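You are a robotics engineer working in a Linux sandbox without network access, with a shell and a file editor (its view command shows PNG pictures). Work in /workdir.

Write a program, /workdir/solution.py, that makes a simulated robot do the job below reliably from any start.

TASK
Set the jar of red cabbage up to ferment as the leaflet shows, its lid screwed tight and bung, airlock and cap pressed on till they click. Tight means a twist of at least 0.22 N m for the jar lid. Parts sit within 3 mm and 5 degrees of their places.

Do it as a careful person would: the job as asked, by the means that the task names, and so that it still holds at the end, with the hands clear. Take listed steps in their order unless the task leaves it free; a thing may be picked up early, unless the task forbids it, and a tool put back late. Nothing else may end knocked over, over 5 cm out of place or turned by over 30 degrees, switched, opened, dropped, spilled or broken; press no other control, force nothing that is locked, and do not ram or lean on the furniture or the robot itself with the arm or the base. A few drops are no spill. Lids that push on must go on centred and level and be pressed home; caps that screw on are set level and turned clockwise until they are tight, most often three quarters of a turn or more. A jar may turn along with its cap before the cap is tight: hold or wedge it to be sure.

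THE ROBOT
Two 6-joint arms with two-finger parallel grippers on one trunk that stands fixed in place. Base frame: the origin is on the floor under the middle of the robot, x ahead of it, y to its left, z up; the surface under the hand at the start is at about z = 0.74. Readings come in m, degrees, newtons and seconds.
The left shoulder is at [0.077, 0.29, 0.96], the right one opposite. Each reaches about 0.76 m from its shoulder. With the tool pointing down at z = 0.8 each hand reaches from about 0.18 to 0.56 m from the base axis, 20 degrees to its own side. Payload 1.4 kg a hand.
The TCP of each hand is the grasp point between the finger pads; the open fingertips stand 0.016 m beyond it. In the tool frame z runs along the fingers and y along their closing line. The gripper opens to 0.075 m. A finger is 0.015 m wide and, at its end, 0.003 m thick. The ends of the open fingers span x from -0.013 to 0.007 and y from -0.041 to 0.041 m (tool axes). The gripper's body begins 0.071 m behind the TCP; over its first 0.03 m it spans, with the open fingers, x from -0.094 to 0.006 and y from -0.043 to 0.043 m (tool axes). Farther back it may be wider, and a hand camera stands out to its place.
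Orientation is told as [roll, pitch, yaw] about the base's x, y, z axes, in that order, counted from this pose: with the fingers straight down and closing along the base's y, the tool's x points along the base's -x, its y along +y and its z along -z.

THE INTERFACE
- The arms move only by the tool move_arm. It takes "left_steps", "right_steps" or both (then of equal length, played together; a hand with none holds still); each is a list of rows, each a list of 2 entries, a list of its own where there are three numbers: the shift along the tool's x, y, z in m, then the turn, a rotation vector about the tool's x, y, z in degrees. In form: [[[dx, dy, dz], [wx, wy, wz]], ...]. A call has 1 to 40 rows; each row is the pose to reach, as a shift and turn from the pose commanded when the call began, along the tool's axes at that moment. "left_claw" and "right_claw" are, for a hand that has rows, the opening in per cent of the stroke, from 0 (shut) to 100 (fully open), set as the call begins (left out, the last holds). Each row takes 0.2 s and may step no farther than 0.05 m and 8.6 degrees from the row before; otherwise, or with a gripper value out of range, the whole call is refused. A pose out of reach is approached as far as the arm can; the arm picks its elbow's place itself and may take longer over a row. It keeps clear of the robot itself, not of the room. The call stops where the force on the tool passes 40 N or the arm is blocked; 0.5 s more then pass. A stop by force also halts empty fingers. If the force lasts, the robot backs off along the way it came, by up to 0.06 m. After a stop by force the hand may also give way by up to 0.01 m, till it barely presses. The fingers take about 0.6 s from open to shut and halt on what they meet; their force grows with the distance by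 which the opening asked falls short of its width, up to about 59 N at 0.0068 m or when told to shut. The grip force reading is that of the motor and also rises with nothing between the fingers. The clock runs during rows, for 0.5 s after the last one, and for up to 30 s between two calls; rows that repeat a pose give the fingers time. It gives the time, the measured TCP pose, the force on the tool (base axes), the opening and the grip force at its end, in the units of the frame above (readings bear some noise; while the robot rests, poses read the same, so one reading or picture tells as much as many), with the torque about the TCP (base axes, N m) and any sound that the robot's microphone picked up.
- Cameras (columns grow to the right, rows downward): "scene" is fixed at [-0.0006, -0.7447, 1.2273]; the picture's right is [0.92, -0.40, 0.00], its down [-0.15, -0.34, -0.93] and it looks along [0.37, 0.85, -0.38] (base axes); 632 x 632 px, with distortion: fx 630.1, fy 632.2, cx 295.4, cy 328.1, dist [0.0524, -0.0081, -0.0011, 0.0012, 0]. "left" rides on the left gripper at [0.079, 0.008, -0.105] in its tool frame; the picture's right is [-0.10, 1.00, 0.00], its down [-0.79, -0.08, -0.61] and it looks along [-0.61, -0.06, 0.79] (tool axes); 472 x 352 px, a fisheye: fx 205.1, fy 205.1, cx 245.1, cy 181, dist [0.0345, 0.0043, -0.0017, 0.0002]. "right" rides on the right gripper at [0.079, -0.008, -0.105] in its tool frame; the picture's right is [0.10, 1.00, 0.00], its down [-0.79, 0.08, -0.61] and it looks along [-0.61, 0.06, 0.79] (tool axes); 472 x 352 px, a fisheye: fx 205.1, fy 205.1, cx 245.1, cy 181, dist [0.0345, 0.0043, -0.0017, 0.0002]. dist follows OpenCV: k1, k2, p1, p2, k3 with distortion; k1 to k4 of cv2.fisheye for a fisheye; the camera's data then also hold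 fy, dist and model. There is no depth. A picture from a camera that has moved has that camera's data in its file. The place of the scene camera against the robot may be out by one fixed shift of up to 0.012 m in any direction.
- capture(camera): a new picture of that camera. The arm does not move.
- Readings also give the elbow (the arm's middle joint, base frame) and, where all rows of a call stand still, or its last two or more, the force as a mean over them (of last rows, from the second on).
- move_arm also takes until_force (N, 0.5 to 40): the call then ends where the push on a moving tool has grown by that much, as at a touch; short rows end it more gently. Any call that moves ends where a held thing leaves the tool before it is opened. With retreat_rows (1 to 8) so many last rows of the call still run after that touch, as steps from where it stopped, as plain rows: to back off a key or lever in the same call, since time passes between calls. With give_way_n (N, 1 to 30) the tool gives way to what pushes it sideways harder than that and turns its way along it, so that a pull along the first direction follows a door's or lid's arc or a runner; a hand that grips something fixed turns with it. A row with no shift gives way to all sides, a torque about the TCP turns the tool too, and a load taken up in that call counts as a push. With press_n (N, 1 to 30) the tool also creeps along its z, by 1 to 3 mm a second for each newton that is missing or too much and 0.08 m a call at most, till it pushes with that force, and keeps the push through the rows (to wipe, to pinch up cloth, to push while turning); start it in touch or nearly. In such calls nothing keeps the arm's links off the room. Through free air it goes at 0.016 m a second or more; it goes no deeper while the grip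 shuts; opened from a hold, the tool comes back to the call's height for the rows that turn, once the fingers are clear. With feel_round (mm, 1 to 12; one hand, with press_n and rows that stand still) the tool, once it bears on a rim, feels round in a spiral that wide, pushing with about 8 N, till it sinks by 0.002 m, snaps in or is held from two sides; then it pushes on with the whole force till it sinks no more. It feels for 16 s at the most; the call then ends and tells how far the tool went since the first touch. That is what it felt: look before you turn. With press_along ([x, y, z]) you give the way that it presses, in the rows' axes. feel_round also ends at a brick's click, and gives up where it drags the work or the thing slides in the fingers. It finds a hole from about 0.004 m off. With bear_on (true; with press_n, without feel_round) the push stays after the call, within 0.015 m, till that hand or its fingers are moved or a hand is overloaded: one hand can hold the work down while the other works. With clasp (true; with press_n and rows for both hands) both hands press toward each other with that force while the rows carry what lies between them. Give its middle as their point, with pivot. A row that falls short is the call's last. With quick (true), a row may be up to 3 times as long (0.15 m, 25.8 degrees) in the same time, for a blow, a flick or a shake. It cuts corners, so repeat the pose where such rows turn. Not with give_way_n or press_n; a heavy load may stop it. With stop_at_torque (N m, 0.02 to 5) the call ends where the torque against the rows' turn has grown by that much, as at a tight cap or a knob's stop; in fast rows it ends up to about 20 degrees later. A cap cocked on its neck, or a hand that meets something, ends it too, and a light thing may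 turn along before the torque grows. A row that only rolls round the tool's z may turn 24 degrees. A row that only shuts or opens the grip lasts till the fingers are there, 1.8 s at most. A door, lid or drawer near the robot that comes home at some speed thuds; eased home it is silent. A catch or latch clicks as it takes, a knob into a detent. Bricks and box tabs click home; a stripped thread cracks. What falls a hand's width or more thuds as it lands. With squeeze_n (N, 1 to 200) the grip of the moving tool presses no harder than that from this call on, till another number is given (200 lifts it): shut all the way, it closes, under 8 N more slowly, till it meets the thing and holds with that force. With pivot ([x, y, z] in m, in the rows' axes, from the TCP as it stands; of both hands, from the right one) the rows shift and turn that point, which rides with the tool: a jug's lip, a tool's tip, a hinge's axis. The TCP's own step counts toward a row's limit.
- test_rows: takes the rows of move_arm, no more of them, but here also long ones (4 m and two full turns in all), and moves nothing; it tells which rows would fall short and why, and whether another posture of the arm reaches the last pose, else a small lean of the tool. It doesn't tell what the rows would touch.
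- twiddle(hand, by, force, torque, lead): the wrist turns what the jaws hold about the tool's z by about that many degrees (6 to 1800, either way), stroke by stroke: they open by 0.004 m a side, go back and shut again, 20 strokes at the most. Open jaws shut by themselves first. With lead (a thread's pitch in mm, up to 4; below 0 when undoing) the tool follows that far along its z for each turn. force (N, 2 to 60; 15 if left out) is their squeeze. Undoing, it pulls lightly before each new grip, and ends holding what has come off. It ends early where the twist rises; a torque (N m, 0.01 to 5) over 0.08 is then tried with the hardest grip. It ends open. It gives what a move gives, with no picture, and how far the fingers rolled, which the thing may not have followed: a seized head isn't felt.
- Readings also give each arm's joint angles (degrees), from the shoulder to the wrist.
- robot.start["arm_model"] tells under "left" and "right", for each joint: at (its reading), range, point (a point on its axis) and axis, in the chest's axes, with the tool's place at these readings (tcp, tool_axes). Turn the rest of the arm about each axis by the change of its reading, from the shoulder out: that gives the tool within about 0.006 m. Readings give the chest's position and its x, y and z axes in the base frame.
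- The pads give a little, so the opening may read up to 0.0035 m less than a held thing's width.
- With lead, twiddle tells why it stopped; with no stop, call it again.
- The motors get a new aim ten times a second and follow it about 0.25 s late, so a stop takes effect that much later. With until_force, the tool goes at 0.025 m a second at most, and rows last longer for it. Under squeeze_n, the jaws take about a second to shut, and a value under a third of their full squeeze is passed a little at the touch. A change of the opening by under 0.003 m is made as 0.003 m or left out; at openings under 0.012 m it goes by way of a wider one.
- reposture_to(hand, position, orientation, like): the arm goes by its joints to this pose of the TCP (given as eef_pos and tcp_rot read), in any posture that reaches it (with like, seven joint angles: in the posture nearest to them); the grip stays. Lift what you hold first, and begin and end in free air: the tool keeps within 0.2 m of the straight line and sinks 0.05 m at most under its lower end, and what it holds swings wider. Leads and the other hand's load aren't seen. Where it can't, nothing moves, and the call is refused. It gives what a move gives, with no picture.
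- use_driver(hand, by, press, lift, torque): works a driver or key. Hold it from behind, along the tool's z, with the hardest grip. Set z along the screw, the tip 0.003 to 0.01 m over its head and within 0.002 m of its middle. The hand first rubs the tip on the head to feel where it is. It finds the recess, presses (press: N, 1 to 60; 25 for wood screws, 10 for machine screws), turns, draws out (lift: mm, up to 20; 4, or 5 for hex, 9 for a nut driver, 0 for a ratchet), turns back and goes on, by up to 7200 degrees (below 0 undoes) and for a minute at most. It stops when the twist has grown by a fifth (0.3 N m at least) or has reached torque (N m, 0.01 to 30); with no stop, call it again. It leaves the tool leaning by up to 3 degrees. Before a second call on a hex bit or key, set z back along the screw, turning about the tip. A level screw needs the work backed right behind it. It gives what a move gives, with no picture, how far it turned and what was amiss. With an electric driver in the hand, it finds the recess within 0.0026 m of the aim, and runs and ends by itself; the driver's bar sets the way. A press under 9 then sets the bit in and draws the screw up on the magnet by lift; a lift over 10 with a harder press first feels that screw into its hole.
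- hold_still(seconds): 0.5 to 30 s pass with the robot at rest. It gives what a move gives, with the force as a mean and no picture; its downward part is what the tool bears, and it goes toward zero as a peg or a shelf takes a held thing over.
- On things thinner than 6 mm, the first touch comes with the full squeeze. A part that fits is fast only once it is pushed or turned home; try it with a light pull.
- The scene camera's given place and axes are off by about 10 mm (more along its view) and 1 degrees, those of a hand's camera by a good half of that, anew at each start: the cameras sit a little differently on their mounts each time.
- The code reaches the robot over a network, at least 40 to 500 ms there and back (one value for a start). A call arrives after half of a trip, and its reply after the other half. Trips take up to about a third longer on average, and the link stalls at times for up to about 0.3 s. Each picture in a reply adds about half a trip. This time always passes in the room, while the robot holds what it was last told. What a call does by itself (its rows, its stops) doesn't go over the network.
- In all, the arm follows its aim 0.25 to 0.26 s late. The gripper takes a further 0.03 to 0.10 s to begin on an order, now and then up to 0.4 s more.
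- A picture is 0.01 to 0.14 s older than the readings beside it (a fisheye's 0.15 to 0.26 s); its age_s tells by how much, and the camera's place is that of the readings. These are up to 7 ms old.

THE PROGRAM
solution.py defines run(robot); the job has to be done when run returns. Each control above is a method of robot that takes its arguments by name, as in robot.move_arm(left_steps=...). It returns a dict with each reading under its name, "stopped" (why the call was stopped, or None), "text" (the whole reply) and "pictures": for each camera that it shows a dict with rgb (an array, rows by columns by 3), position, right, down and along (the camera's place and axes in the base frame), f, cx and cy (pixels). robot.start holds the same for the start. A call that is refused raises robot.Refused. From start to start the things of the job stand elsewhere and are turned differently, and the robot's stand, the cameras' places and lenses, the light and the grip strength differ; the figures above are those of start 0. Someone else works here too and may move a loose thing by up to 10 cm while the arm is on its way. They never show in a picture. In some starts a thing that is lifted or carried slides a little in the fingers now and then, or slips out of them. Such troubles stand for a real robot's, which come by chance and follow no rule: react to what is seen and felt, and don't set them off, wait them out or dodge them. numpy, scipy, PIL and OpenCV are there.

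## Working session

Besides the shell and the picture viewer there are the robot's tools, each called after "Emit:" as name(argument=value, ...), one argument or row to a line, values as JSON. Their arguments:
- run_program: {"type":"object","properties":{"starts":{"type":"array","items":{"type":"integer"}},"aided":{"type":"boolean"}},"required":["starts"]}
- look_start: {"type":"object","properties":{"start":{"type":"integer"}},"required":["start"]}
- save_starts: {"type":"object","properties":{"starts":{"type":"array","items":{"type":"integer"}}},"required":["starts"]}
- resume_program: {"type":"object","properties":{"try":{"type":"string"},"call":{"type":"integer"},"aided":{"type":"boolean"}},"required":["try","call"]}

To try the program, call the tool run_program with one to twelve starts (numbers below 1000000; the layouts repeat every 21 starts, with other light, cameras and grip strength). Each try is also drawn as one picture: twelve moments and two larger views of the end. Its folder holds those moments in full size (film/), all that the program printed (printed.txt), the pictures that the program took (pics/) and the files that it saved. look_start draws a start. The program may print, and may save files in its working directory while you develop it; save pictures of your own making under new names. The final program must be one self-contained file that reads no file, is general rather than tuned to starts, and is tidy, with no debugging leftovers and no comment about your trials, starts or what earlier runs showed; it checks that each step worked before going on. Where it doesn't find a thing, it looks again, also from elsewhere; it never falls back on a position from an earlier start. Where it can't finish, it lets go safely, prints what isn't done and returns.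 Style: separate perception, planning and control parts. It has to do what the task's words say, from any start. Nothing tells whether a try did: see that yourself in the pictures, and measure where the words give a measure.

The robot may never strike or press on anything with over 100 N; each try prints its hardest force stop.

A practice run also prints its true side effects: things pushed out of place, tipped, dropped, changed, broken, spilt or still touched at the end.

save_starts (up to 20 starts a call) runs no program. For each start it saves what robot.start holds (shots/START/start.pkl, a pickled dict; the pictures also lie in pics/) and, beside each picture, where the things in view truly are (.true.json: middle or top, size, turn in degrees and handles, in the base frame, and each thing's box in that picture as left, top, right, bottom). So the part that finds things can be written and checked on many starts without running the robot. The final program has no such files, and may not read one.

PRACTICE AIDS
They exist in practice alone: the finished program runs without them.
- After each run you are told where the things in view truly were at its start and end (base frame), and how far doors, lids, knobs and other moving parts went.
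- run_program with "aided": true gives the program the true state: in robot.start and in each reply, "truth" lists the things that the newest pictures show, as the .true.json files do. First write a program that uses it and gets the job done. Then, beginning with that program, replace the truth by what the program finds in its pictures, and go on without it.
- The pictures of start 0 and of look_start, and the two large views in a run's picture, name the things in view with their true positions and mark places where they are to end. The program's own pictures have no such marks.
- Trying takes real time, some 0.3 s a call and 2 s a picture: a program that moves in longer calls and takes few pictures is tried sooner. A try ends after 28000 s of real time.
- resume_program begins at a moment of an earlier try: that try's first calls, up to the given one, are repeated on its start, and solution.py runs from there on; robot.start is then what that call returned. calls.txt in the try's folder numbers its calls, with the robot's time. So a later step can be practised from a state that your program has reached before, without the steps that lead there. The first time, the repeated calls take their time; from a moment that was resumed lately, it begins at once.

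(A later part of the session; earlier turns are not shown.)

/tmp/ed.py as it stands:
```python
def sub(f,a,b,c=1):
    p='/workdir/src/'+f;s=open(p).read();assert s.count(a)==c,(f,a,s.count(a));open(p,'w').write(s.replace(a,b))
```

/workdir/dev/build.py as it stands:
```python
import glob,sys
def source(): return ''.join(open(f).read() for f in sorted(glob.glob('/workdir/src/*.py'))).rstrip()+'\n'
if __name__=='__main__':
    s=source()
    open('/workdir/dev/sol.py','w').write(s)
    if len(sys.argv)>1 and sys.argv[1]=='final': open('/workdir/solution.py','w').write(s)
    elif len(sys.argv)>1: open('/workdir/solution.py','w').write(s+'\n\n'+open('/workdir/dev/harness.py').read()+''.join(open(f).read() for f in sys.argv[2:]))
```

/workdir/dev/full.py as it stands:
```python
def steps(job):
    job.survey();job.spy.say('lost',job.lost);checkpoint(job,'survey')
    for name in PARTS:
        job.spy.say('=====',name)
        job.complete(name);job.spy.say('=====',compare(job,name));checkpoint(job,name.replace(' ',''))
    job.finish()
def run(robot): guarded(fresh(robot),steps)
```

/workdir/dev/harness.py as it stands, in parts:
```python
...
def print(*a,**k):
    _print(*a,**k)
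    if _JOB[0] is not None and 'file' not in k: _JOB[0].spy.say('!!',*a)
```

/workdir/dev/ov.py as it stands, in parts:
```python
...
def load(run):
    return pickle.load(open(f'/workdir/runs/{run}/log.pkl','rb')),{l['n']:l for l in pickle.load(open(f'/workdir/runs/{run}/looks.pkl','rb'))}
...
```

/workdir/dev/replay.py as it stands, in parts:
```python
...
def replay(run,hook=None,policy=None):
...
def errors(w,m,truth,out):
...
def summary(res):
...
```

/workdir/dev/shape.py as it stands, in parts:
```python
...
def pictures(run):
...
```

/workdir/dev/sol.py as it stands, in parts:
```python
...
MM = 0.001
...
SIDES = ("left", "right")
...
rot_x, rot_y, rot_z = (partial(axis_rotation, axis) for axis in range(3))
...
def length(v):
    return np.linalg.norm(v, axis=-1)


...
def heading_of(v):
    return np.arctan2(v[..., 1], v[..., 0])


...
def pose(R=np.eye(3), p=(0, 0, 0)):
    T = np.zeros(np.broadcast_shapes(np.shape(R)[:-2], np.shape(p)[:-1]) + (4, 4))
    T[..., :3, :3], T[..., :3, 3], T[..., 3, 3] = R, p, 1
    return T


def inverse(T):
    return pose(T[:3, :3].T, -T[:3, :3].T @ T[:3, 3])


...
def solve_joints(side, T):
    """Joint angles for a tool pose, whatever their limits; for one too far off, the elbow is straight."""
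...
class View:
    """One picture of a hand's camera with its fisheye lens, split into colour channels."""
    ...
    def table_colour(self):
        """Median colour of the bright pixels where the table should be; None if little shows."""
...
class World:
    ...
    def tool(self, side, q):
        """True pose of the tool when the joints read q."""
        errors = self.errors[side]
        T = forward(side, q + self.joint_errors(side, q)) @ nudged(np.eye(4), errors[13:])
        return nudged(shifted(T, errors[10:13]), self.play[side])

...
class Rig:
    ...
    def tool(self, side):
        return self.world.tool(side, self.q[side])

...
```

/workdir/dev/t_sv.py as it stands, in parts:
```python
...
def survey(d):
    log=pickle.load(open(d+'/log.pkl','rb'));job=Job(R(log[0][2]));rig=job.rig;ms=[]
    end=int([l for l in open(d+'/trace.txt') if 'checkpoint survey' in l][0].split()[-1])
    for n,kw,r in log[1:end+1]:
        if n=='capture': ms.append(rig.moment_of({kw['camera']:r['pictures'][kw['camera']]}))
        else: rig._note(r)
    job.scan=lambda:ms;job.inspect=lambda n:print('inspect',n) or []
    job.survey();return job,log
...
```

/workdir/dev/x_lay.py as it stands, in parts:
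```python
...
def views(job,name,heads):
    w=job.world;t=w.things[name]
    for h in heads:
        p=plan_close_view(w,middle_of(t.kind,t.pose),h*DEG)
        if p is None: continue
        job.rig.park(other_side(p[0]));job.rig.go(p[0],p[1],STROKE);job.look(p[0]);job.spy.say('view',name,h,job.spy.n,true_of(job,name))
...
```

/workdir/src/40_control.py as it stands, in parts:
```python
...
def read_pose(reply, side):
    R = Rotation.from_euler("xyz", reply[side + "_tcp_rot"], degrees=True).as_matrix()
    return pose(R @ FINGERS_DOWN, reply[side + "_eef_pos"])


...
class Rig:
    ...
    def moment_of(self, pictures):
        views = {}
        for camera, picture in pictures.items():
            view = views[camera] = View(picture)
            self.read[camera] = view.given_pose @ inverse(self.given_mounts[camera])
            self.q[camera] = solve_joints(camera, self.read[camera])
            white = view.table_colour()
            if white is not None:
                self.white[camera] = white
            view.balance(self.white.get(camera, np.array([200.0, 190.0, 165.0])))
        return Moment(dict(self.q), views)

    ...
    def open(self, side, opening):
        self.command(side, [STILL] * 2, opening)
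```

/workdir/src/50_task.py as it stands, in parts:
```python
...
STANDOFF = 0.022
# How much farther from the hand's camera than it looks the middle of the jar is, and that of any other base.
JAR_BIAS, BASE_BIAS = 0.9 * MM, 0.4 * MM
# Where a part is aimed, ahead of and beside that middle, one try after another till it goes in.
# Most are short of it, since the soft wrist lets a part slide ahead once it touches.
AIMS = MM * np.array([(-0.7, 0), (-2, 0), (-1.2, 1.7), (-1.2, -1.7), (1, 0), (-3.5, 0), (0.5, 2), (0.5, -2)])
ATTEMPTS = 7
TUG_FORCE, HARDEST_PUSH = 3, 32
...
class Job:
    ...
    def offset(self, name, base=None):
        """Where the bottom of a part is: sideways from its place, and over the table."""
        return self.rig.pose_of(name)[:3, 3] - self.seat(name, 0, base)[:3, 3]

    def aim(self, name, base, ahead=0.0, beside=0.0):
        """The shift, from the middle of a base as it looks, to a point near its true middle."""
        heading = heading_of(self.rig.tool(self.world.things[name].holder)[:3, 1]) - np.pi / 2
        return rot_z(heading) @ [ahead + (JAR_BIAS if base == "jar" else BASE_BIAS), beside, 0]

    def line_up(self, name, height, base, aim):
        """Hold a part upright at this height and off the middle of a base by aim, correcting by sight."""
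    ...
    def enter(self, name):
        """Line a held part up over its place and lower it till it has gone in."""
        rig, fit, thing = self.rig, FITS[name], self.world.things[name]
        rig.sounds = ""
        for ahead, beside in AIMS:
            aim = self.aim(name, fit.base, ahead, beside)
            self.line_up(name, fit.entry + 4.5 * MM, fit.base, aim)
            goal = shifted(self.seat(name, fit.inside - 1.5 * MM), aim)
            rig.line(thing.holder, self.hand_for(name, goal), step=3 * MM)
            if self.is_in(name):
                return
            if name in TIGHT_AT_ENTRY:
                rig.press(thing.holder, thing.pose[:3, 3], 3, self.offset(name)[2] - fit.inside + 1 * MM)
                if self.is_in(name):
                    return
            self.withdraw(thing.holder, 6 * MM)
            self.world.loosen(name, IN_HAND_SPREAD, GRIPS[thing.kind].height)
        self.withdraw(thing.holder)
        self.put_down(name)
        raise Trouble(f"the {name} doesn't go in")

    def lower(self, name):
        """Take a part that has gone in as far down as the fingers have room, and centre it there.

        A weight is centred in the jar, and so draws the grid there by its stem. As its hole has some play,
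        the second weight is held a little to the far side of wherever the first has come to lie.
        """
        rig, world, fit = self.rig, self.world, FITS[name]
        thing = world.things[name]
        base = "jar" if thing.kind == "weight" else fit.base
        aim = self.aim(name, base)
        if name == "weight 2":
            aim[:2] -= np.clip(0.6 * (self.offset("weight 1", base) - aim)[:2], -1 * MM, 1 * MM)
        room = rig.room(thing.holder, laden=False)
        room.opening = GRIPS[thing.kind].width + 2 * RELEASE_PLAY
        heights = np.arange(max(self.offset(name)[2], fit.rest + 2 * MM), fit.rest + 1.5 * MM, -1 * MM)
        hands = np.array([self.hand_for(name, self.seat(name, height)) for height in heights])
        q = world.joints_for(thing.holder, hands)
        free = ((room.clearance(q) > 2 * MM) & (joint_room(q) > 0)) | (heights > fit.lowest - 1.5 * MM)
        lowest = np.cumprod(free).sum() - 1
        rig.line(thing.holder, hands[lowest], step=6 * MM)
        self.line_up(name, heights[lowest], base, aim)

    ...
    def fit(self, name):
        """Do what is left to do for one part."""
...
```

```bash
cd /workdir; cat dev/replay.py; cat dev/b_cab.py; cat dev/t_sv.py; cat src/28_survey.py
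```

```text
"""Replay the estimator over a run's pictures; report errors of held/checked things against their base."""
import sys,pickle,os
os.environ['OMP_NUM_THREADS']='1';os.environ['OPENBLAS_NUM_THREADS']='1'
sys.path.insert(0,'/workdir/dev')
from ov import *
import sol
cv2.setNumThreads(1)
NM={'pickle weight':'weight','jar lid':'lid','rubber bung':'bung','airlock float':'float','airlock cap':'cap','pickling jar':'jar','pressing grid':'grid','airlock':'airlock','airlock stand':'stand'}
def build(log,d):
    views={}
    for k,c in enumerate(d['cams'][::-1]):
        v=View(log[d['n']-k][2]['pictures'][c] if d['n'] else log[0][2]['pictures'][c]);v.balance(d['white'].get(c,np.array([200.,190,165])));views[c]=v
    m=Moment(d['q'],{c:views[c] for c in d['cams']});m.n=d['n'];return m
def truth_of(truth,w,q,name):
    k=w.things[name].kind;m=middle_of(k,w.pose_of(name,q));c=[x for x in truth if NM.get(x['name'])==k]
    return min(c,key=lambda x:np.linalg.norm(np.array(x['centre'])-m)) if c else None
def replay(run,hook=None,policy=None):
    log=pickle.load(open(f'/workdir/runs/{run}/log.pkl','rb'));ev=pickle.load(open(f'/workdir/runs/{run}/events.pkl','rb'))
    st=pickle.load(open(f'/workdir/runs/{run}/state_survey.pkl','rb'));w=world_from(st['world'])
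    n0=int([l for l in open(f'/workdir/runs/{run}/trace.txt') if l.startswith('== checkpoint survey')][0].split()[-1])
    out=[];last=None;skip=False
    for name,n,a in ev:
        if n<=n0: continue
        if name=='observe':
            if not a or (last==n and len(a)==1): continue
            last=n;ms=[build(log,d) for d in a]
            for c,v in ms[0].views.items():
                nm=w.held_by(c)
                if nm and len(ms)==1:
                    h=GRIPS[w.things[nm].kind].height;T0=w.things[nm].pose;w.follow_slide(nm,v,h);T1=w.things[nm].pose
                    if T1 is not T0 and SLID[0]: print('   slid',run,n,nm,(carry(T1,UP*h)-carry(T0,UP*h))*1000,round(twist_between(T0,T1)[4]/DEG))
            w.observe(ms)
            if len(ms)==1:
                truth=sum((log[n-k][2].get('truth',[]) for k in range(len(ms[0].views))),[])
                if hook: hook(w,ms[0],truth,out)
        elif name=='put' and len(a[0])>3: continue
        elif name=='loosen' and w.things[a[0][0]].holder and run<'022': continue
        elif policy and policy(w,name,a[0],n): continue
        else: getattr(w,name)(*a[0],**a[1])
    return out
def errors(w,m,truth,out):
    for name,t in w.things.items():
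        if not t.holder or len(m.views)<2: continue
        base=FITS[name].base;a,b=truth_of(truth,w,m.q,name),truth_of(truth,w,m.q,base)
        if a is None or b is None: continue
        T=w.pose_of(name,m.q);est=middle_of(t.kind,T)-middle_of(w.things[base].kind,w.things[base].pose);tr=np.array(a['centre'])-np.array(b['centre'])
        if length(tr[:2])>0.01: continue
        e=(est-tr)*1000;e[2]=(middle_of(t.kind,T)[2]-a['centre'][2])*1000
        f=unit(w.tool(t.holder,m.q[t.holder])[:3,0]*[-1,-1,0]);out.append((m.n,name,e[:2]@f[:2],np.cross(f,e)[2],e[2],angle_between(T[:3,2],UP)/DEG,a['tilt']))
def summary(res):
    from collections import defaultdict
    by=defaultdict(list)
    for run,out in res.items():
        per=defaultdict(list)
        for o in out: per[o[1]].append(o[2:])
        for k,v in per.items(): by[k.split()[0]].append(np.r_[np.mean(v[-3:],0)[:3],np.mean([abs(x[3]-x[4]) for x in v[-3:]])])
    tot=[]
    for k,v in by.items():
        v=np.array(v);r=np.hypot(v[:,0],v[:,1]);tot+=list(r)
        print('%-8s n%2d fwd %+.2f±%.2f side %+.2f±%.2f z %+.2f±%.2f tilt %.1f max %.1f | rms %.2f max %.2f'%(k,len(v),v[:,0].mean(),v[:,0].std(),v[:,1].mean(),v[:,1].std(),v[:,2].mean(),v[:,2].std(),v[:,3].mean(),v[:,3].max(),np.sqrt((r**2).mean()),r.max()))
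    print('all rms %.3f'%np.sqrt(np.mean(np.square(tot))))
def one(run): return replay(run,errors,POLICY[0])
POLICY=[None];SLID=['-s' in sys.argv]
def bench(runs,policy=None,show=False):
    from multiprocessing import Pool
    POLICY[0]=policy
    with Pool(min(len(runs),os.cpu_count())) as p: res=dict(zip(runs,p.map(one,runs,1)))
    if show:
        for r,out in res.items():
            for o in out: print(r,o[0],o[1],np.round(o[2:],1))
    summary(res);return res
if __name__=='__main__': bench([a for a in sys.argv[1:] if a[0]!='-'],show='-v' in sys.argv)
"""replay up to the second weight; errors of the held part against the jar at the last look"""
import sys;sys.path.insert(0,'/workdir/dev')
from replay import *
import replay as rp,glob
class Done(Exception): pass
def hook(w,m,truth,out):
    for name,t in w.things.items():
        if t.holder and name in('lid','bung'): raise Done
        if not t.holder or len(m.views)<2: continue
        a,b=truth_of(truth,w,m.q,name),truth_of(truth,w,m.q,'jar')
        if a is None or b is None: continue
        T=w.pose_of(name,m.q);est=middle_of(t.kind,T)-carry(w.things['jar'].pose,UP*.075);tr=np.array(a['centre'])-np.array(b['centre'])
        if length(tr[:2])>0.01 or T[2,3]>TABLE_Z+.139: continue
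        R=rot_z(-(heading_of(w.tool(t.holder,m.q[t.holder])[:3,1])-np.pi/2));OUT.append((name,*(R@(tr-est))[:2]*1000))
OUT=[]
def pol(w,name,a,n):
    return False
def one(run):
    OUT.clear()
    try: rp.replay(run,hook)
    except Done: pass
    return list(OUT)
def bench(tag,runs):
    from multiprocessing import Pool
    with Pool(2) as p: res=p.map(one,runs,1)
    for k in('grid','weight 1','weight 2'):
        v={r:np.mean([x[1:] for x in o if x[0]==k][-2:],0) for r,o in zip(runs,res) if any(x[0]==k for x in o)};a=np.array(list(v.values()))
        print(tag,k,len(a),'mean',a.mean(0),'sd',a.std(0),' '.join('%s(%.1f,%.1f)'%(r[-2:],*x) for r,x in v.items() if length(x-a.mean(0))>1.3),flush=True)
RUNS=[d.split('/')[-1] for d in sorted(glob.glob('/workdir/runs/03[45]_*')) if d[-2:] not in('48','62','83','69','43')]
if __name__=='__main__':
    import time;t=time.time();bench('now',RUNS);print(time.time()-t)
import sys,time,glob;sys.path.insert(0,'/workdir/dev')
from ov import *
from t_survey import report
import sol
class R:
    def __init__(s,st): s.start=st
def survey(d):
    log=pickle.load(open(d+'/log.pkl','rb'));job=Job(R(log[0][2]));rig=job.rig;ms=[]
    end=int([l for l in open(d+'/trace.txt') if 'checkpoint survey' in l][0].split()[-1])
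    for n,kw,r in log[1:end+1]:
        if n=='capture': ms.append(rig.moment_of({kw['camera']:r['pictures'][kw['camera']]}))
        else: rig._note(r)
    job.scan=lambda:ms;job.inspect=lambda n:print('inspect',n) or []
    job.survey();return job,log
if __name__=='__main__':
    for d in sorted(sum([glob.glob(f'/workdir/runs/{p}*') for p in sys.argv[1:]],[])):
        try: job,log=survey(d)
        except IndexError: continue
        print(d[-10:],job.lost,[n for n,t in job.world.things.items() if not is_upright(t.pose)],end='');report(job.world,log[0][2]['truth'])
PARTS = ("grid", "weight 1", "weight 2", "lid", "bung", "airlock", "float", "cap")
MAP_STEP = 0.01
MAP_X, MAP_Y = np.meshgrid(np.arange(0.0, 1.1, MAP_STEP), np.arange(-0.8, 0.8, MAP_STEP), indexing="ij")
LEAFLET_WIDTH, LEAFLET_HEIGHT, LEAFLET_LEAN = 0.42, 0.265, 0.53
# The things whose patches may be taken for those of another.
LOOKALIKES = {"airlock": ("weight", "grid"), "weight": ("weight",), "grid": ("airlock",), "lid": ("jar",)}
# The parts that fall over when pushed or dropped. The bung may then lean on its narrow end.
TOPPLING = ("bung", "float")
BUNG_LEAN = 20 * DEG
CROSS = cv2.getStructuringElement(cv2.MORPH_CROSS, (3, 3))


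def best_places(sightings, count, radius, size_slack=0.39):
    """The places on the table that most pictures agree on, from one list of blobs for each picture."""
    places = np.array([blob.place[:2] for blobs in sightings for blob in blobs]).reshape(-1, 2)
    votes = np.array([np.exp(-(np.log(blob.size / 0.9) / size_slack) ** 2) for blobs in sightings for blob in blobs])
    found = []
    while len(found) < count and len(places):
        closeness = np.exp(-((places[:, None] - places) ** 2).sum(2) / radius ** 2) * votes
        best = closeness[np.argmax(closeness.sum(1))]
        if best.sum() < 1.2:
            break
        found.append(best @ places / best.sum())
        keep = np.linalg.norm(places - found[-1], axis=1) > min(1.5 * radius, 0.07)
        places, votes = places[keep], votes[keep]
    return found


def build_map(world, moments):
    """Find the things that stand on the table, and calibrate the arms with them."""
    views = [view for moment in moments for view in moment.views.values()]
    names = [name for name in ("jar", "stand") + PARTS if name != "airlock"]
    for radius, tolerances in ((0.05, (25, 10, 4)), (0.02, (6, 3))):
        for moment in moments:
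            world.aim_views(moment)
        blobs = {kind: {view: find_blobs(view, kind) for view in views} for kind in map(blob_kind, names)}
        world.things = {}
        for kind, sightings in blobs.items():
            group = [name for name in names if blob_kind(name) == kind]
            for name, place in zip(group, best_places(sightings.values(), len(group), radius)):
                world.put(name, standing(place), spread(50, 0.2, 0.1))

        def measure(moment, camera, local, tolerance):
            view, terms = moment.views[camera], {}
            for name, T in local.items():
                expected = view.pixels_of(carry(T, UP * blob_height(blob_kind(name))))
                pixels = [blob.pixel for blob in blobs[blob_kind(name)][view]]
                if pixels:
                    pixel = min(pixels, key=lambda p: np.linalg.norm(p - expected))
                    terms[name] = blob_equations(view, name, pixel, tolerance * view.focal[0] / 205)
            return terms

        world.absorb(moments, measure, tolerances, keep=False)
    world.observe(moments)
    world.leaflet = find_leaflet(views)
    world.table_borders = ConvexHull([thing.pose[:2, 3] for thing in world.things.values()]).equations


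def find_on_table(world, name, views):
    """The resting pose of a thing that best fits the patches of its colour; None if none does."""
    kind = blob_kind(name)
    taken = [middle_of(thing.kind, thing.pose)[:2] for other, thing in world.things.items()
             if other != name and thing.holder is None and thing.kind in LOOKALIKES.get(kind, ())]
    sightings = {view: [blob for blob in find_blobs(view, kind, 0.35, 1.7, kind in TOPPLING)
                        if all(length(blob.place[:2] - place) > 0.035 for place in taken)] for view in views}
    best, found = 0.45, None
    for place in best_places(sightings.values(), 2, 0.03, 0.65):
        patches = [(view, blob) for view, blobs in sightings.items() for blob in blobs
                   if length(blob.place[:2] - place) < 0.03]
        patches = sorted(patches, key=lambda patch: -patch[1].region.sum())[:5]
        for T, likelihood in resting_poses(kind, place) if patches else ():
            T, score = match_patches(kind, T, patches)
            if score * likelihood > best:
                best, found = score * likelihood, T
    return found


def resting_poses(kind, place):
    """The ways in which a thing may rest at a place, each with a weight for how likely it is."""
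    if kind != "airlock":
        yield standing(place), 1.0
    if kind in TOPPLING + ("airlock",):
        yield pose(rot_x(np.pi), np.r_[place, TABLE_Z + height_of(kind)]), 0.97
        for yaw, lean in product(np.arange(0, 360, 12) * DEG, (0, BUNG_LEAN) if kind == "bung" else (0,)):
            yield lying(kind, place, yaw, lean), 1.0 if kind == "airlock" else 0.98


def match_patches(kind, T, patches):
    """Slide a pose over the table till its silhouettes lie on the patches; also how well they then agree."""
    shifts, scores = [], []
    for view, blob in patches:
        rows, columns = np.nonzero(silhouette(view, kind, T))
        pixel = [columns.mean(), rows.mean()] if len(rows) else blob.pixel
        shifts.append(blob.place - view.on_plane(pixel, TABLE_Z + blob_height(kind)))
    for (view, blob), shift in zip(patches, shifts):
        moved = shifted(T, shift if kind in TOPPLING else np.median(shifts, 0))
        shape = (cv2.erode(silhouette(view, kind, moved).astype(np.uint8), CROSS) > 0) & ~view.robot
        scores.append((shape & blob.region).sum() / (shape | blob.region).sum())
        if kind == "float":
            scores[-1] += 0.1 * open_end_support(view, moved, blob.region)
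    return shifted(T, np.median(shifts, 0)), np.average(scores, weights=[blob.region.sum() for _, blob in patches])


def open_end_support(view, T, region):
    """How well a picture bears out that the float at T is open at its bottom, where it then looks dark."""
    facing = unit(view.pose[:3, 3] - middle_of("float", T)) @ T[:3, 2]
    end = carry(T, rim_points(radius_of("float") / 3, height_of("float") * (facing > 0), 8)[0])
    shade = view.sample(view.light, view.project(end)).mean() / np.percentile(view.light[region], 65)
    return facing * (shade - 0.6 - 0.3 * abs(T[2, 2]))


def map_layer(view, image, z):
    return view.sample(image, view.project(np.dstack([MAP_X, MAP_Y, np.full(MAP_X.shape, z)])))


def find_leaflet(views):
    """Pose of the middle of the leaflet's lower edge, with x pointing to its back; None if it isn't seen."""
    papers = [cv2.morphologyEx(view.mask("paper").astype(np.uint8), cv2.MORPH_OPEN, np.ones((3, 3))) > 0
              for view in views]
    layers = {}
    for height in (-0.02, 0.015, 0.07, 0.13, 0.19, 0.245):
        votes = [map_layer(view, paper, TABLE_Z + height) - map_layer(view, view.table, TABLE_Z + height)
                 for view, paper in zip(views, papers)]
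        layers[height] = (np.mean(votes, 0) * np.sign(height)).astype(np.float32)
    best = (0.0, None)
    along = np.linspace(-0.5, 0.5, 40) * (LEAFLET_WIDTH - 0.02)
    for yaw in np.arange(-90, 91, 3) * DEG:
        score = 0
        for height, layer in layers.items():
            face = np.c_[np.full(40, height * LEAFLET_LEAN), along] @ rot_z(yaw)[:2, :2].T
            kernel = np.zeros((61, 61), np.float32)
            np.add.at(kernel, tuple(np.round(face / MAP_STEP).astype(int).T + 30), 1 / 40)
            score = score + cv2.filter2D(layer, -1, kernel, borderType=cv2.BORDER_CONSTANT)
        cell = np.unravel_index(np.argmax(score), score.shape)
        if score[cell] > best[0]:
            best = (score[cell], pose(rot_z(yaw), (MAP_X[cell], MAP_Y[cell], TABLE_Z)))
    return best[1]
```

```bash
cd /workdir; cp -r src /tmp/src_035; python3 - <<'E'
import sys;sys.path.insert(0,'/tmp')
from ed import sub
sub('40_control.py','''        views = {}
        for camera, picture in pictures.items():
            view = views[camera] = View(picture)
            self.read[camera] = view.given_pose @ inverse(self.given_mounts[camera])
            self.q[camera] = solve_joints(camera, self.read[camera])
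            white = view.table_colour()
''','''        views = {camera: View(picture) for camera, picture in pictures.items()}
        for camera, view in views.items():
            white = view.table_colour()
''')
E
python3 dev/build.py
cat > dev/replay2.py <<'E'
"""replay with joints from the readings (mode 1) or as logged (mode 0); the survey is redone"""
import sys;sys.path.insert(0,'/workdir/dev')
import replay as rp
from replay import *
import t_sv,glob,time
MODE=[1]
def qread(log,n):
    while log[n][0]=='capture': n-=1
    return {s:solve_joints(s,read_pose(log[n][2],s)) for s in SIDES}
_build=rp.build
def build2(log,d):
    m=_build(log,d)
    if MODE[0]: m.q=qread(log,d['n'])
    return m
rp.build=build2
_wf=rp.world_from
CUR=[None]
def wf(d):
    if not MODE[0]: return _wf(d)
    job,log=t_sv.survey('/workdir/runs/'+CUR[0]);w=job.world;o=_wf(d)
    if length(w.things['weight 1'].pose[:3,3]-o.things['weight 1'].pose[:3,3])>0.03:
        w.things['weight 1'],w.things['weight 2']=w.things['weight 2'],w.things['weight 1'];w.slots['weight 1'],w.slots['weight 2']=w.slots['weight 2'],w.slots['weight 1']
    return w
rp.world_from=wf
def pol(w,name,a,n):
    if MODE[0] and name in('grip','let_go'):
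        a=list(a);a[2 if name=='grip' else 1]=qread(LOG[0],n);getattr(w,name)(*a);return True
LOG=[None]
def one(run):
    CUR[0]=run;LOG[0]=pickle.load(open(f'/workdir/runs/{run}/log.pkl','rb'));PL=[]
    def hook(w,m,truth,out):
        errors(w,m,truth,out)
    return rp.replay(run,hook,pol)
RUNS=[d.split('/')[-1] for d in sorted(glob.glob('/workdir/runs/035_*')) if d[-2:] not in('83',)]
def bench(runs):
    from multiprocessing import Pool
    with Pool(2) as p: res=dict(zip(runs,p.map(one,runs,1)))
    summary(res);return res
if __name__=='__main__':
    for MODE[0] in (0,1):
        t=time.time();print('mode',MODE[0]);bench(RUNS);print(time.time()-t,flush=True)
E
timeout 570 python3 dev/replay2.py
```

```text
mode 0
grid     n11 fwd +0.05±0.38 side +0.06±0.36 z +0.91±0.44 tilt 0.4 max 0.7 | rms 0.53 max 0.85
weight   n22 fwd +0.43±0.49 side -0.04±0.39 z +0.96±0.44 tilt 0.6 max 2.6 | rms 0.76 max 1.46
lid      n11 fwd +0.23±0.49 side +0.37±0.44 z +1.55±0.33 tilt 0.4 max 0.6 | rms 0.79 max 1.35
bung     n11 fwd +0.16±0.35 side +0.15±0.47 z +1.34±0.39 tilt 0.5 max 1.1 | rms 0.63 max 0.93
airlock  n11 fwd +0.37±1.29 side -0.00±0.61 z +0.48±1.03 tilt 1.0 max 6.1 | rms 1.48 max 3.95
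float    n11 fwd +0.00±0.61 side +0.15±0.38 z +0.88±0.74 tilt 1.1 max 3.8 | rms 0.74 max 1.35
cap      n11 fwd +0.02±0.49 side +0.09±0.44 z +1.23±0.41 tilt 0.5 max 0.9 | rms 0.66 max 1.10
all rms 0.837
168.9072253704071
mode 1
grid     n11 fwd +0.05±0.39 side +0.09±0.36 z +0.92±0.40 tilt 0.4 max 0.7 | rms 0.54 max 0.88
weight   n22 fwd +0.39±0.46 side -0.05±0.40 z +0.89±0.49 tilt 0.6 max 3.0 | rms 0.73 max 1.40
lid      n11 fwd +0.22±0.55 side +0.39±0.46 z +1.53±0.32 tilt 0.4 max 0.6 | rms 0.84 max 1.56
bung     n11 fwd +0.16±0.35 side +0.16±0.47 z +1.36±0.39 tilt 0.6 max 1.3 | rms 0.63 max 0.93
airlock  n11 fwd +0.40±1.36 side +0.05±0.46 z +0.62±1.01 tilt 1.0 max 5.9 | rms 1.49 max 4.27
float    n11 fwd -0.02±0.66 side +0.12±0.37 z +0.91±0.71 tilt 1.2 max 4.5 | rms 0.77 max 1.58
cap      n11 fwd +0.00±0.49 side +0.10±0.43 z +1.27±0.42 tilt 0.5 max 0.8 | rms 0.66 max 1.05
all rms 0.846
203.65404272079468
```

```bash
cd /workdir; python3 - <<'E'
import sys;sys.path.insert(0,'/tmp')
from ed import sub
sub('50_task.py','''# How much farther from the hand's camera than it looks the middle of the jar is, and that of any other base.
JAR_BIAS, BASE_BIAS = 0.9 * MM, 0.4 * MM
# Where a part is aimed, ahead of and beside that middle, one try after another till it goes in.
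# Most are short of it, since the soft wrist lets a part slide ahead once it touches.
AIMS = MM * np.array([(-0.7, 0), (-2, 0), (-1.2, 1.7), (-1.2, -1.7), (1, 0), (-3.5, 0), (0.5, 2), (0.5, -2)])
''','''# Where a part is aimed, ahead of and beside the middle of its base, one try after another till it goes in.
# Most are short of it, since the soft wrist lets a part slide ahead once it touches.
AIMS = MM * np.array([(-0.3, 0, 0), (-1.6, 0, 0), (-0.8, 1.7, 0), (-0.8, -1.7, 0), (1.4, 0, 0), (-3, 0, 0),
                      (0.9, 2, 0), (0.9, -2, 0)])
''')
sub('50_task.py','''    def aim(self, name, base, ahead=0.0, beside=0.0):
        """The shift, from the middle of a base as it looks, to a point near its true middle."""
        heading = heading_of(self.rig.tool(self.world.things[name].holder)[:3, 1]) - np.pi / 2
        return rot_z(heading) @ [ahead + (JAR_BIAS if base == "jar" else BASE_BIAS), beside, 0]

''','')
sub('50_task.py','''        rig.sounds = ""
        for ahead, beside in AIMS:
            aim = self.aim(name, fit.base, ahead, beside)
''','''        rig.sounds = ""
        for aim in AIMS @ rot_z(heading_of(rig.tool(thing.holder)[:3, 1]) - np.pi / 2).T:
''')
sub('50_task.py','''        aim = self.aim(name, base)
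        if name == "weight 2":
            aim[:2] -= np.clip(0.6 * (self.offset("weight 1", base) - aim)[:2], -1 * MM, 1 * MM)
''','''        aim = np.zeros(3)
        if name == "weight 2":
            aim[:2] = -np.clip(0.5 * self.offset("weight 1", base)[:2], -0.7 * MM, 0.7 * MM)
''')
E
python3 dev/build.py; grep -n "self.aim(" src/*.py; timeout 560 python3 dev/t_sv.py 034 035
```

```text
34_start43 set() ['airlock']Traceback (most recent call last):
  File "/workdir/dev/t_sv.py", line 19, in <module>
    print(d[-10:],job.lost,[n for n,t in job.world.things.items() if not is_upright(t.pose)],end='');report(job.world,log[0][2]['truth'])
                                                                                                     ~~~~~~^^^^^^^^^^^^^^^^^^^^^^^^^^^^^^
  File "/workdir/dev/t_survey.py", line 11, in report
    m=middle_of(t.kind,t.pose);c=[x for x in tr if NM[x['name']]==t.kind]
                                                   ~~^^^^^^^^^^^
KeyError: 'cactus'
```

```bash
cd /workdir; sed -i "s/NM\[x\['name'\]\]==t.kind/NM.get(x['name'])==t.kind/" dev/t_survey.py; timeout 560 python3 dev/t_sv.py 034 035 | cut -c1-230
```

```text
34_start43 set() ['airlock'] gauge [-1.9  3.2] -0.07 jar[0.9 0.6] stand[-5.1 -2.4] grid[-0.4 -0.8] weight 1[0.2 1.5] weight 2[1.1 0.3] lid[1.4 1.7] bung[-1.9 -0.3] float[-0.  -1.5] cap[-1.3 -1.6] airlock[-0.1 -2.2] ayaw 1
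34_start44 set() ['airlock'] gauge [-3.5 -2.1] 0.18 jar[ 0.9 -0.6] stand[-8.   3.1] grid[0.3 1.7] weight 1[-0.2 -0.7] weight 2[0.3 1.6] lid[-0.3  2.1] bung[-0.2 -0.9] float[-0.8 -1.2] cap[ 0. -2.] airlock[1.5 1.9] ayaw 360
34_start46 set() ['airlock'] gauge [ 0.9 -0.1] -0.00 jar[ 1.  -0.1] stand[-12.5   3.1] grid[1.3 0.9] weight 1[-0.4  0.1] weight 2[0.1 1.3] lid[-1.1  1.8] bung[ 0.2 -0.6] float[-0.1 -1.4] cap[-0.9 -1.9] airlock[ 2.1 -4.5] ayaw 0
34_start47 set() ['airlock'] gauge [-2.2 -0.1] 0.00 jar[ 0.9 -0. ] stand[-8.2 -1.5] grid[-0.7  1.4] weight 1[-0.6  0.3] weight 2[0.4 0.7] lid[0.3 1.4] bung[ 0.2 -2.6] float[-0.3 -1.3] cap[-0.2  0.1] airlock[ 1.8 -1.5] ayaw 1
34_start48 set() ['airlock'] gauge [-0.5 -2.9] 0.37 jar[-0.1 -1.5] stand[-9.6 11.6] grid[1.2 1.9] weight 1[-0.9  0.6] weight 2[0.1 0.9] lid[-0.2  1.6] bung[-0.2 -2.8] float[ 0.8 -0.1] cap[-0.7 -0.4] airlock[0.1 0.2] ayaw 359
34_start52 set() ['airlock'] gauge [ 1.1 -0.6] 0.14 jar[0.4 0.1] stand[-14.2   2. ] grid[-0.3  1.5] weight 1[-1.2  0. ] weight 2[0.1 0.5] lid[-0.2  1.6] bung[ 0.2 -2.1] float[ 0.5 -0.3] cap[ 0.5 -1.3] airlock[ 0.4 -3.5] ayaw 0
34_start54 set() ['airlock'] gauge [-2.1 -4.5] 0.25 jar[ 0.5 -1. ] stand[-12.2   0.5] grid[-0.3  1.7] weight 1[-0.2  0.8] weight 2[0.9 1.4] lid[-0.1  2.1] bung[-0.8 -0.2] float[-0.1 -2.9] cap[ 0.1 -1.9] airlock[ 1.6 -0.6] ayaw 359
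34_start57 set() ['airlock'] gauge [-0.1 -0.6] -0.08 jar[0.5 0.1] stand[-7.9  1.3] grid[-1.   0.8] weight 1[-0.9  0.5] weight 2[0.9 1.4] lid[-0.1  1.2] bung[ 1.6 -1.7] float[ 0.4 -1.1] cap[-1.3 -1.3] airlock[-0.3 -0.2] ayaw 0
34_start58 set() ['airlock'] gauge [-3.5 -0.5] 0.04 jar[ 0.9 -1.7] stand[-13.2   0.5] grid[-0.7 -0.5] weight 1[1. 1.] weight 2[1.5 2.3] lid[-0.9  1.6] bung[ 0. -0.] float[-0.4 -1.2] cap[-1.4 -1.4] airlock[ 1.8 -3.9] ayaw 360
34_start60 set() ['airlock'] gauge [1.3 2.6] -0.08 jar[ 0.4 -0.2] grid[0.7 1.5] weight 1[0.4 0.2] weight 2[-1.3  1.3] lid[-0.6  1.2] bung[ 1.2 -0.9] float[-0.6 -1.7] cap[-0.2 -1.5] airlock[-0.  -2.8] ayaw 0
34_start61 set() ['airlock'] gauge [3.1 3.1] 0.06 jar[-0.2 -0.9] stand[-6.9 -2.4] grid[-0.   0.6] weight 1[0.3 1.1] weight 2[1.2 1.8] lid[-0.2  2.1] bung[-1.2 -0.4] float[-0.2 -3.2] cap[ 0.2 -1. ] airlock[-0.8 -1.1] ayaw 360
34_start62 set() ['airlock'] gauge [-0.4 -1.3] -0.04 jar[ 1.1 -0.1] grid[ 0.9 -0.5] weight 1[-0.7  0.7] weight 2[-0.7  0.6] lid[-1.2  0.9] bung[-0.6  0. ] float[ 0.8 -1.4] cap[ 0.3 -0.3] airlock[ 1.4 -0.3] ayaw 270
35_start64 set() ['airlock'] gauge [-2.6  2.6] 0.01 jar[1.1 0.6] stand[-5.2 -0.6] grid[-0.4 -0.7] weight 1[0.  0.9] weight 2[0.6 0.4] lid[0.9 1.2] bung[-1.4  0.1] float[ 0.2 -1.2] cap[-1.  -1.1] airlock[-0.4 -2.2] ayaw 360
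35_start65 set() ['airlock'] gauge [-4.3 -1.5] 0.10 jar[ 0.8 -0.4] stand[-8.9  3.1] grid[0.5 1.4] weight 1[-0.2 -0.9] weight 2[0.3 1.8] lid[-0.4  1.9] bung[-0.3 -0.9] float[-0.8 -1.2] cap[ 0.  -1.7] airlock[0.9 1.8] ayaw 360
35_start67 set() ['airlock'] gauge [1.4 0.1] -0.09 jar[ 0.7 -0. ] stand[-13.2   3.2] grid[1.4 0.8] weight 1[-0.4  0.1] weight 2[0.  1.3] lid[-1.   1.8] bung[ 0.2 -0.6] float[-0.1 -1.4] cap[-0.8 -1.8] airlock[ 1.6 -4.2] ayaw 1
35_start68 set() ['airlock'] gauge [-3.2  0.1] -0.06 jar[0.9 0. ] stand[-8.7 -2.6] grid[-0.6  1.4] weight 1[-0.6  0.3] weight 2[0.5 0.8] lid[0.2 1.4] bung[ 0.2 -2.6] float[-0.4 -1.4] cap[-0.2 -0. ] airlock[ 1.7 -1.9] ayaw 1
35_start69 set() ['airlock'] gauge [ 0.2 -2.4] 0.28 jar[-0.1 -1.8] stand[-5.8 12.9] grid[1.1 2. ] weight 1[-1.   0.5] weight 2[0.2 1.1] lid[-0.2  1.6] bung[-0.5 -3. ] float[ 1. -0.] cap[-0.6 -0.5] airlock[-0.1 -0.2] ayaw 359
35_start73 set() ['airlock'] gauge [-0.3 -1.1] 0.21 jar[0.6 0.2] stand[-13.1   3.9] grid[-0.3  1.2] weight 1[-1.2  0.1] weight 2[0.  0.1] lid[-0.2  1.3] bung[ 0.  -1.8] float[ 0.4 -0.1] cap[ 0.6 -1.1] airlock[ 0.2 -3.2] ayaw 1
35_start75 set() ['airlock'] gauge [ 0.3 -4.6] 0.32 jar[ 0.5 -1. ] stand[-12.    1.6] grid[-0.2  1.7] weight 1[-0.3  0.4] weight 2[1.2 1.8] lid[-0.2  2.4] bung[-0.9 -0.3] float[-0.1 -2.9] cap[ 0.1 -2.1] airlock[ 1.5 -0.7] ayaw 359
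35_start76 set() ['airlock'] gauge [-3.5 -2.8] 0.21 jar[-0.5  0.7] stand[-8.9  0.9] grid[0.2 0.9] weight 1[ 0.2 -0.2] weight 2[1.5 1.4] lid[ 0.8 -0. ] bung[-0.  -1.8] float[-1.5 -0.8] cap[-0.6 -0. ] airlock[ 0.6 -1.3] ayaw 1
35_start78 set() ['airlock'] gauge [-1.7  0.2] -0.13 jar[ 0.5 -0.1] stand[-8.7 -0.4] grid[-0.9  0.8] weight 1[-0.7  0.7] weight 2[0.6 1.5] lid[0.1 1.5] bung[ 1.3 -1.6] float[ 0.3 -1.3] cap[-1.2 -1.5] airlock[ 0.3 -0.1] ayaw 360
35_start80 set() ['airlock'] gauge [1.4 1.9] -0.04 jar[ 0.4 -0. ] stand[-6.6  1.7] grid[2.8 1. ] weight 1[0.5 0.3] weight 2[ 0.5 -0. ] lid[1.4 2. ] bung[-2.  -1.8] float[-2.1 -0.9] cap[-1.4 -0.5] airlock[-0.  -1.1] ayaw 360
35_start82 set() ['airlock'] gauge [3.  2.3] 0.02 jar[-0.3 -0.5] stand[-5.9 -0.9] grid[0.1 0.4] weight 1[0.1 0.9] weight 2[0.9 1.2] lid[0.  1.2] bung[-1.  -0.1] float[-0.1 -2.5] cap[ 0.2 -0.7] airlock[-0.6 -0.5] ayaw 359
35_start83 {'lid'} ['airlock'] gauge [ 1.8 -0.3] -0.12 jar[ 0.7 -0.7] stand[-10.6  -6.2] grid[1.3 0.8] weight 1[-2.  0.] weight 2[-2.3  1.5] bung[-0.6  0.6] float[ 1.8 -2.3] cap[1.1 0. ] airlock[ 0.9 -1.8] ayaw 270
```

```bash
cd /workdir; python3 dev/build.py dev dev/full.py; python3 -c "import ast;ast.parse(open('solution.py').read())"
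```

```text
(no output)
```

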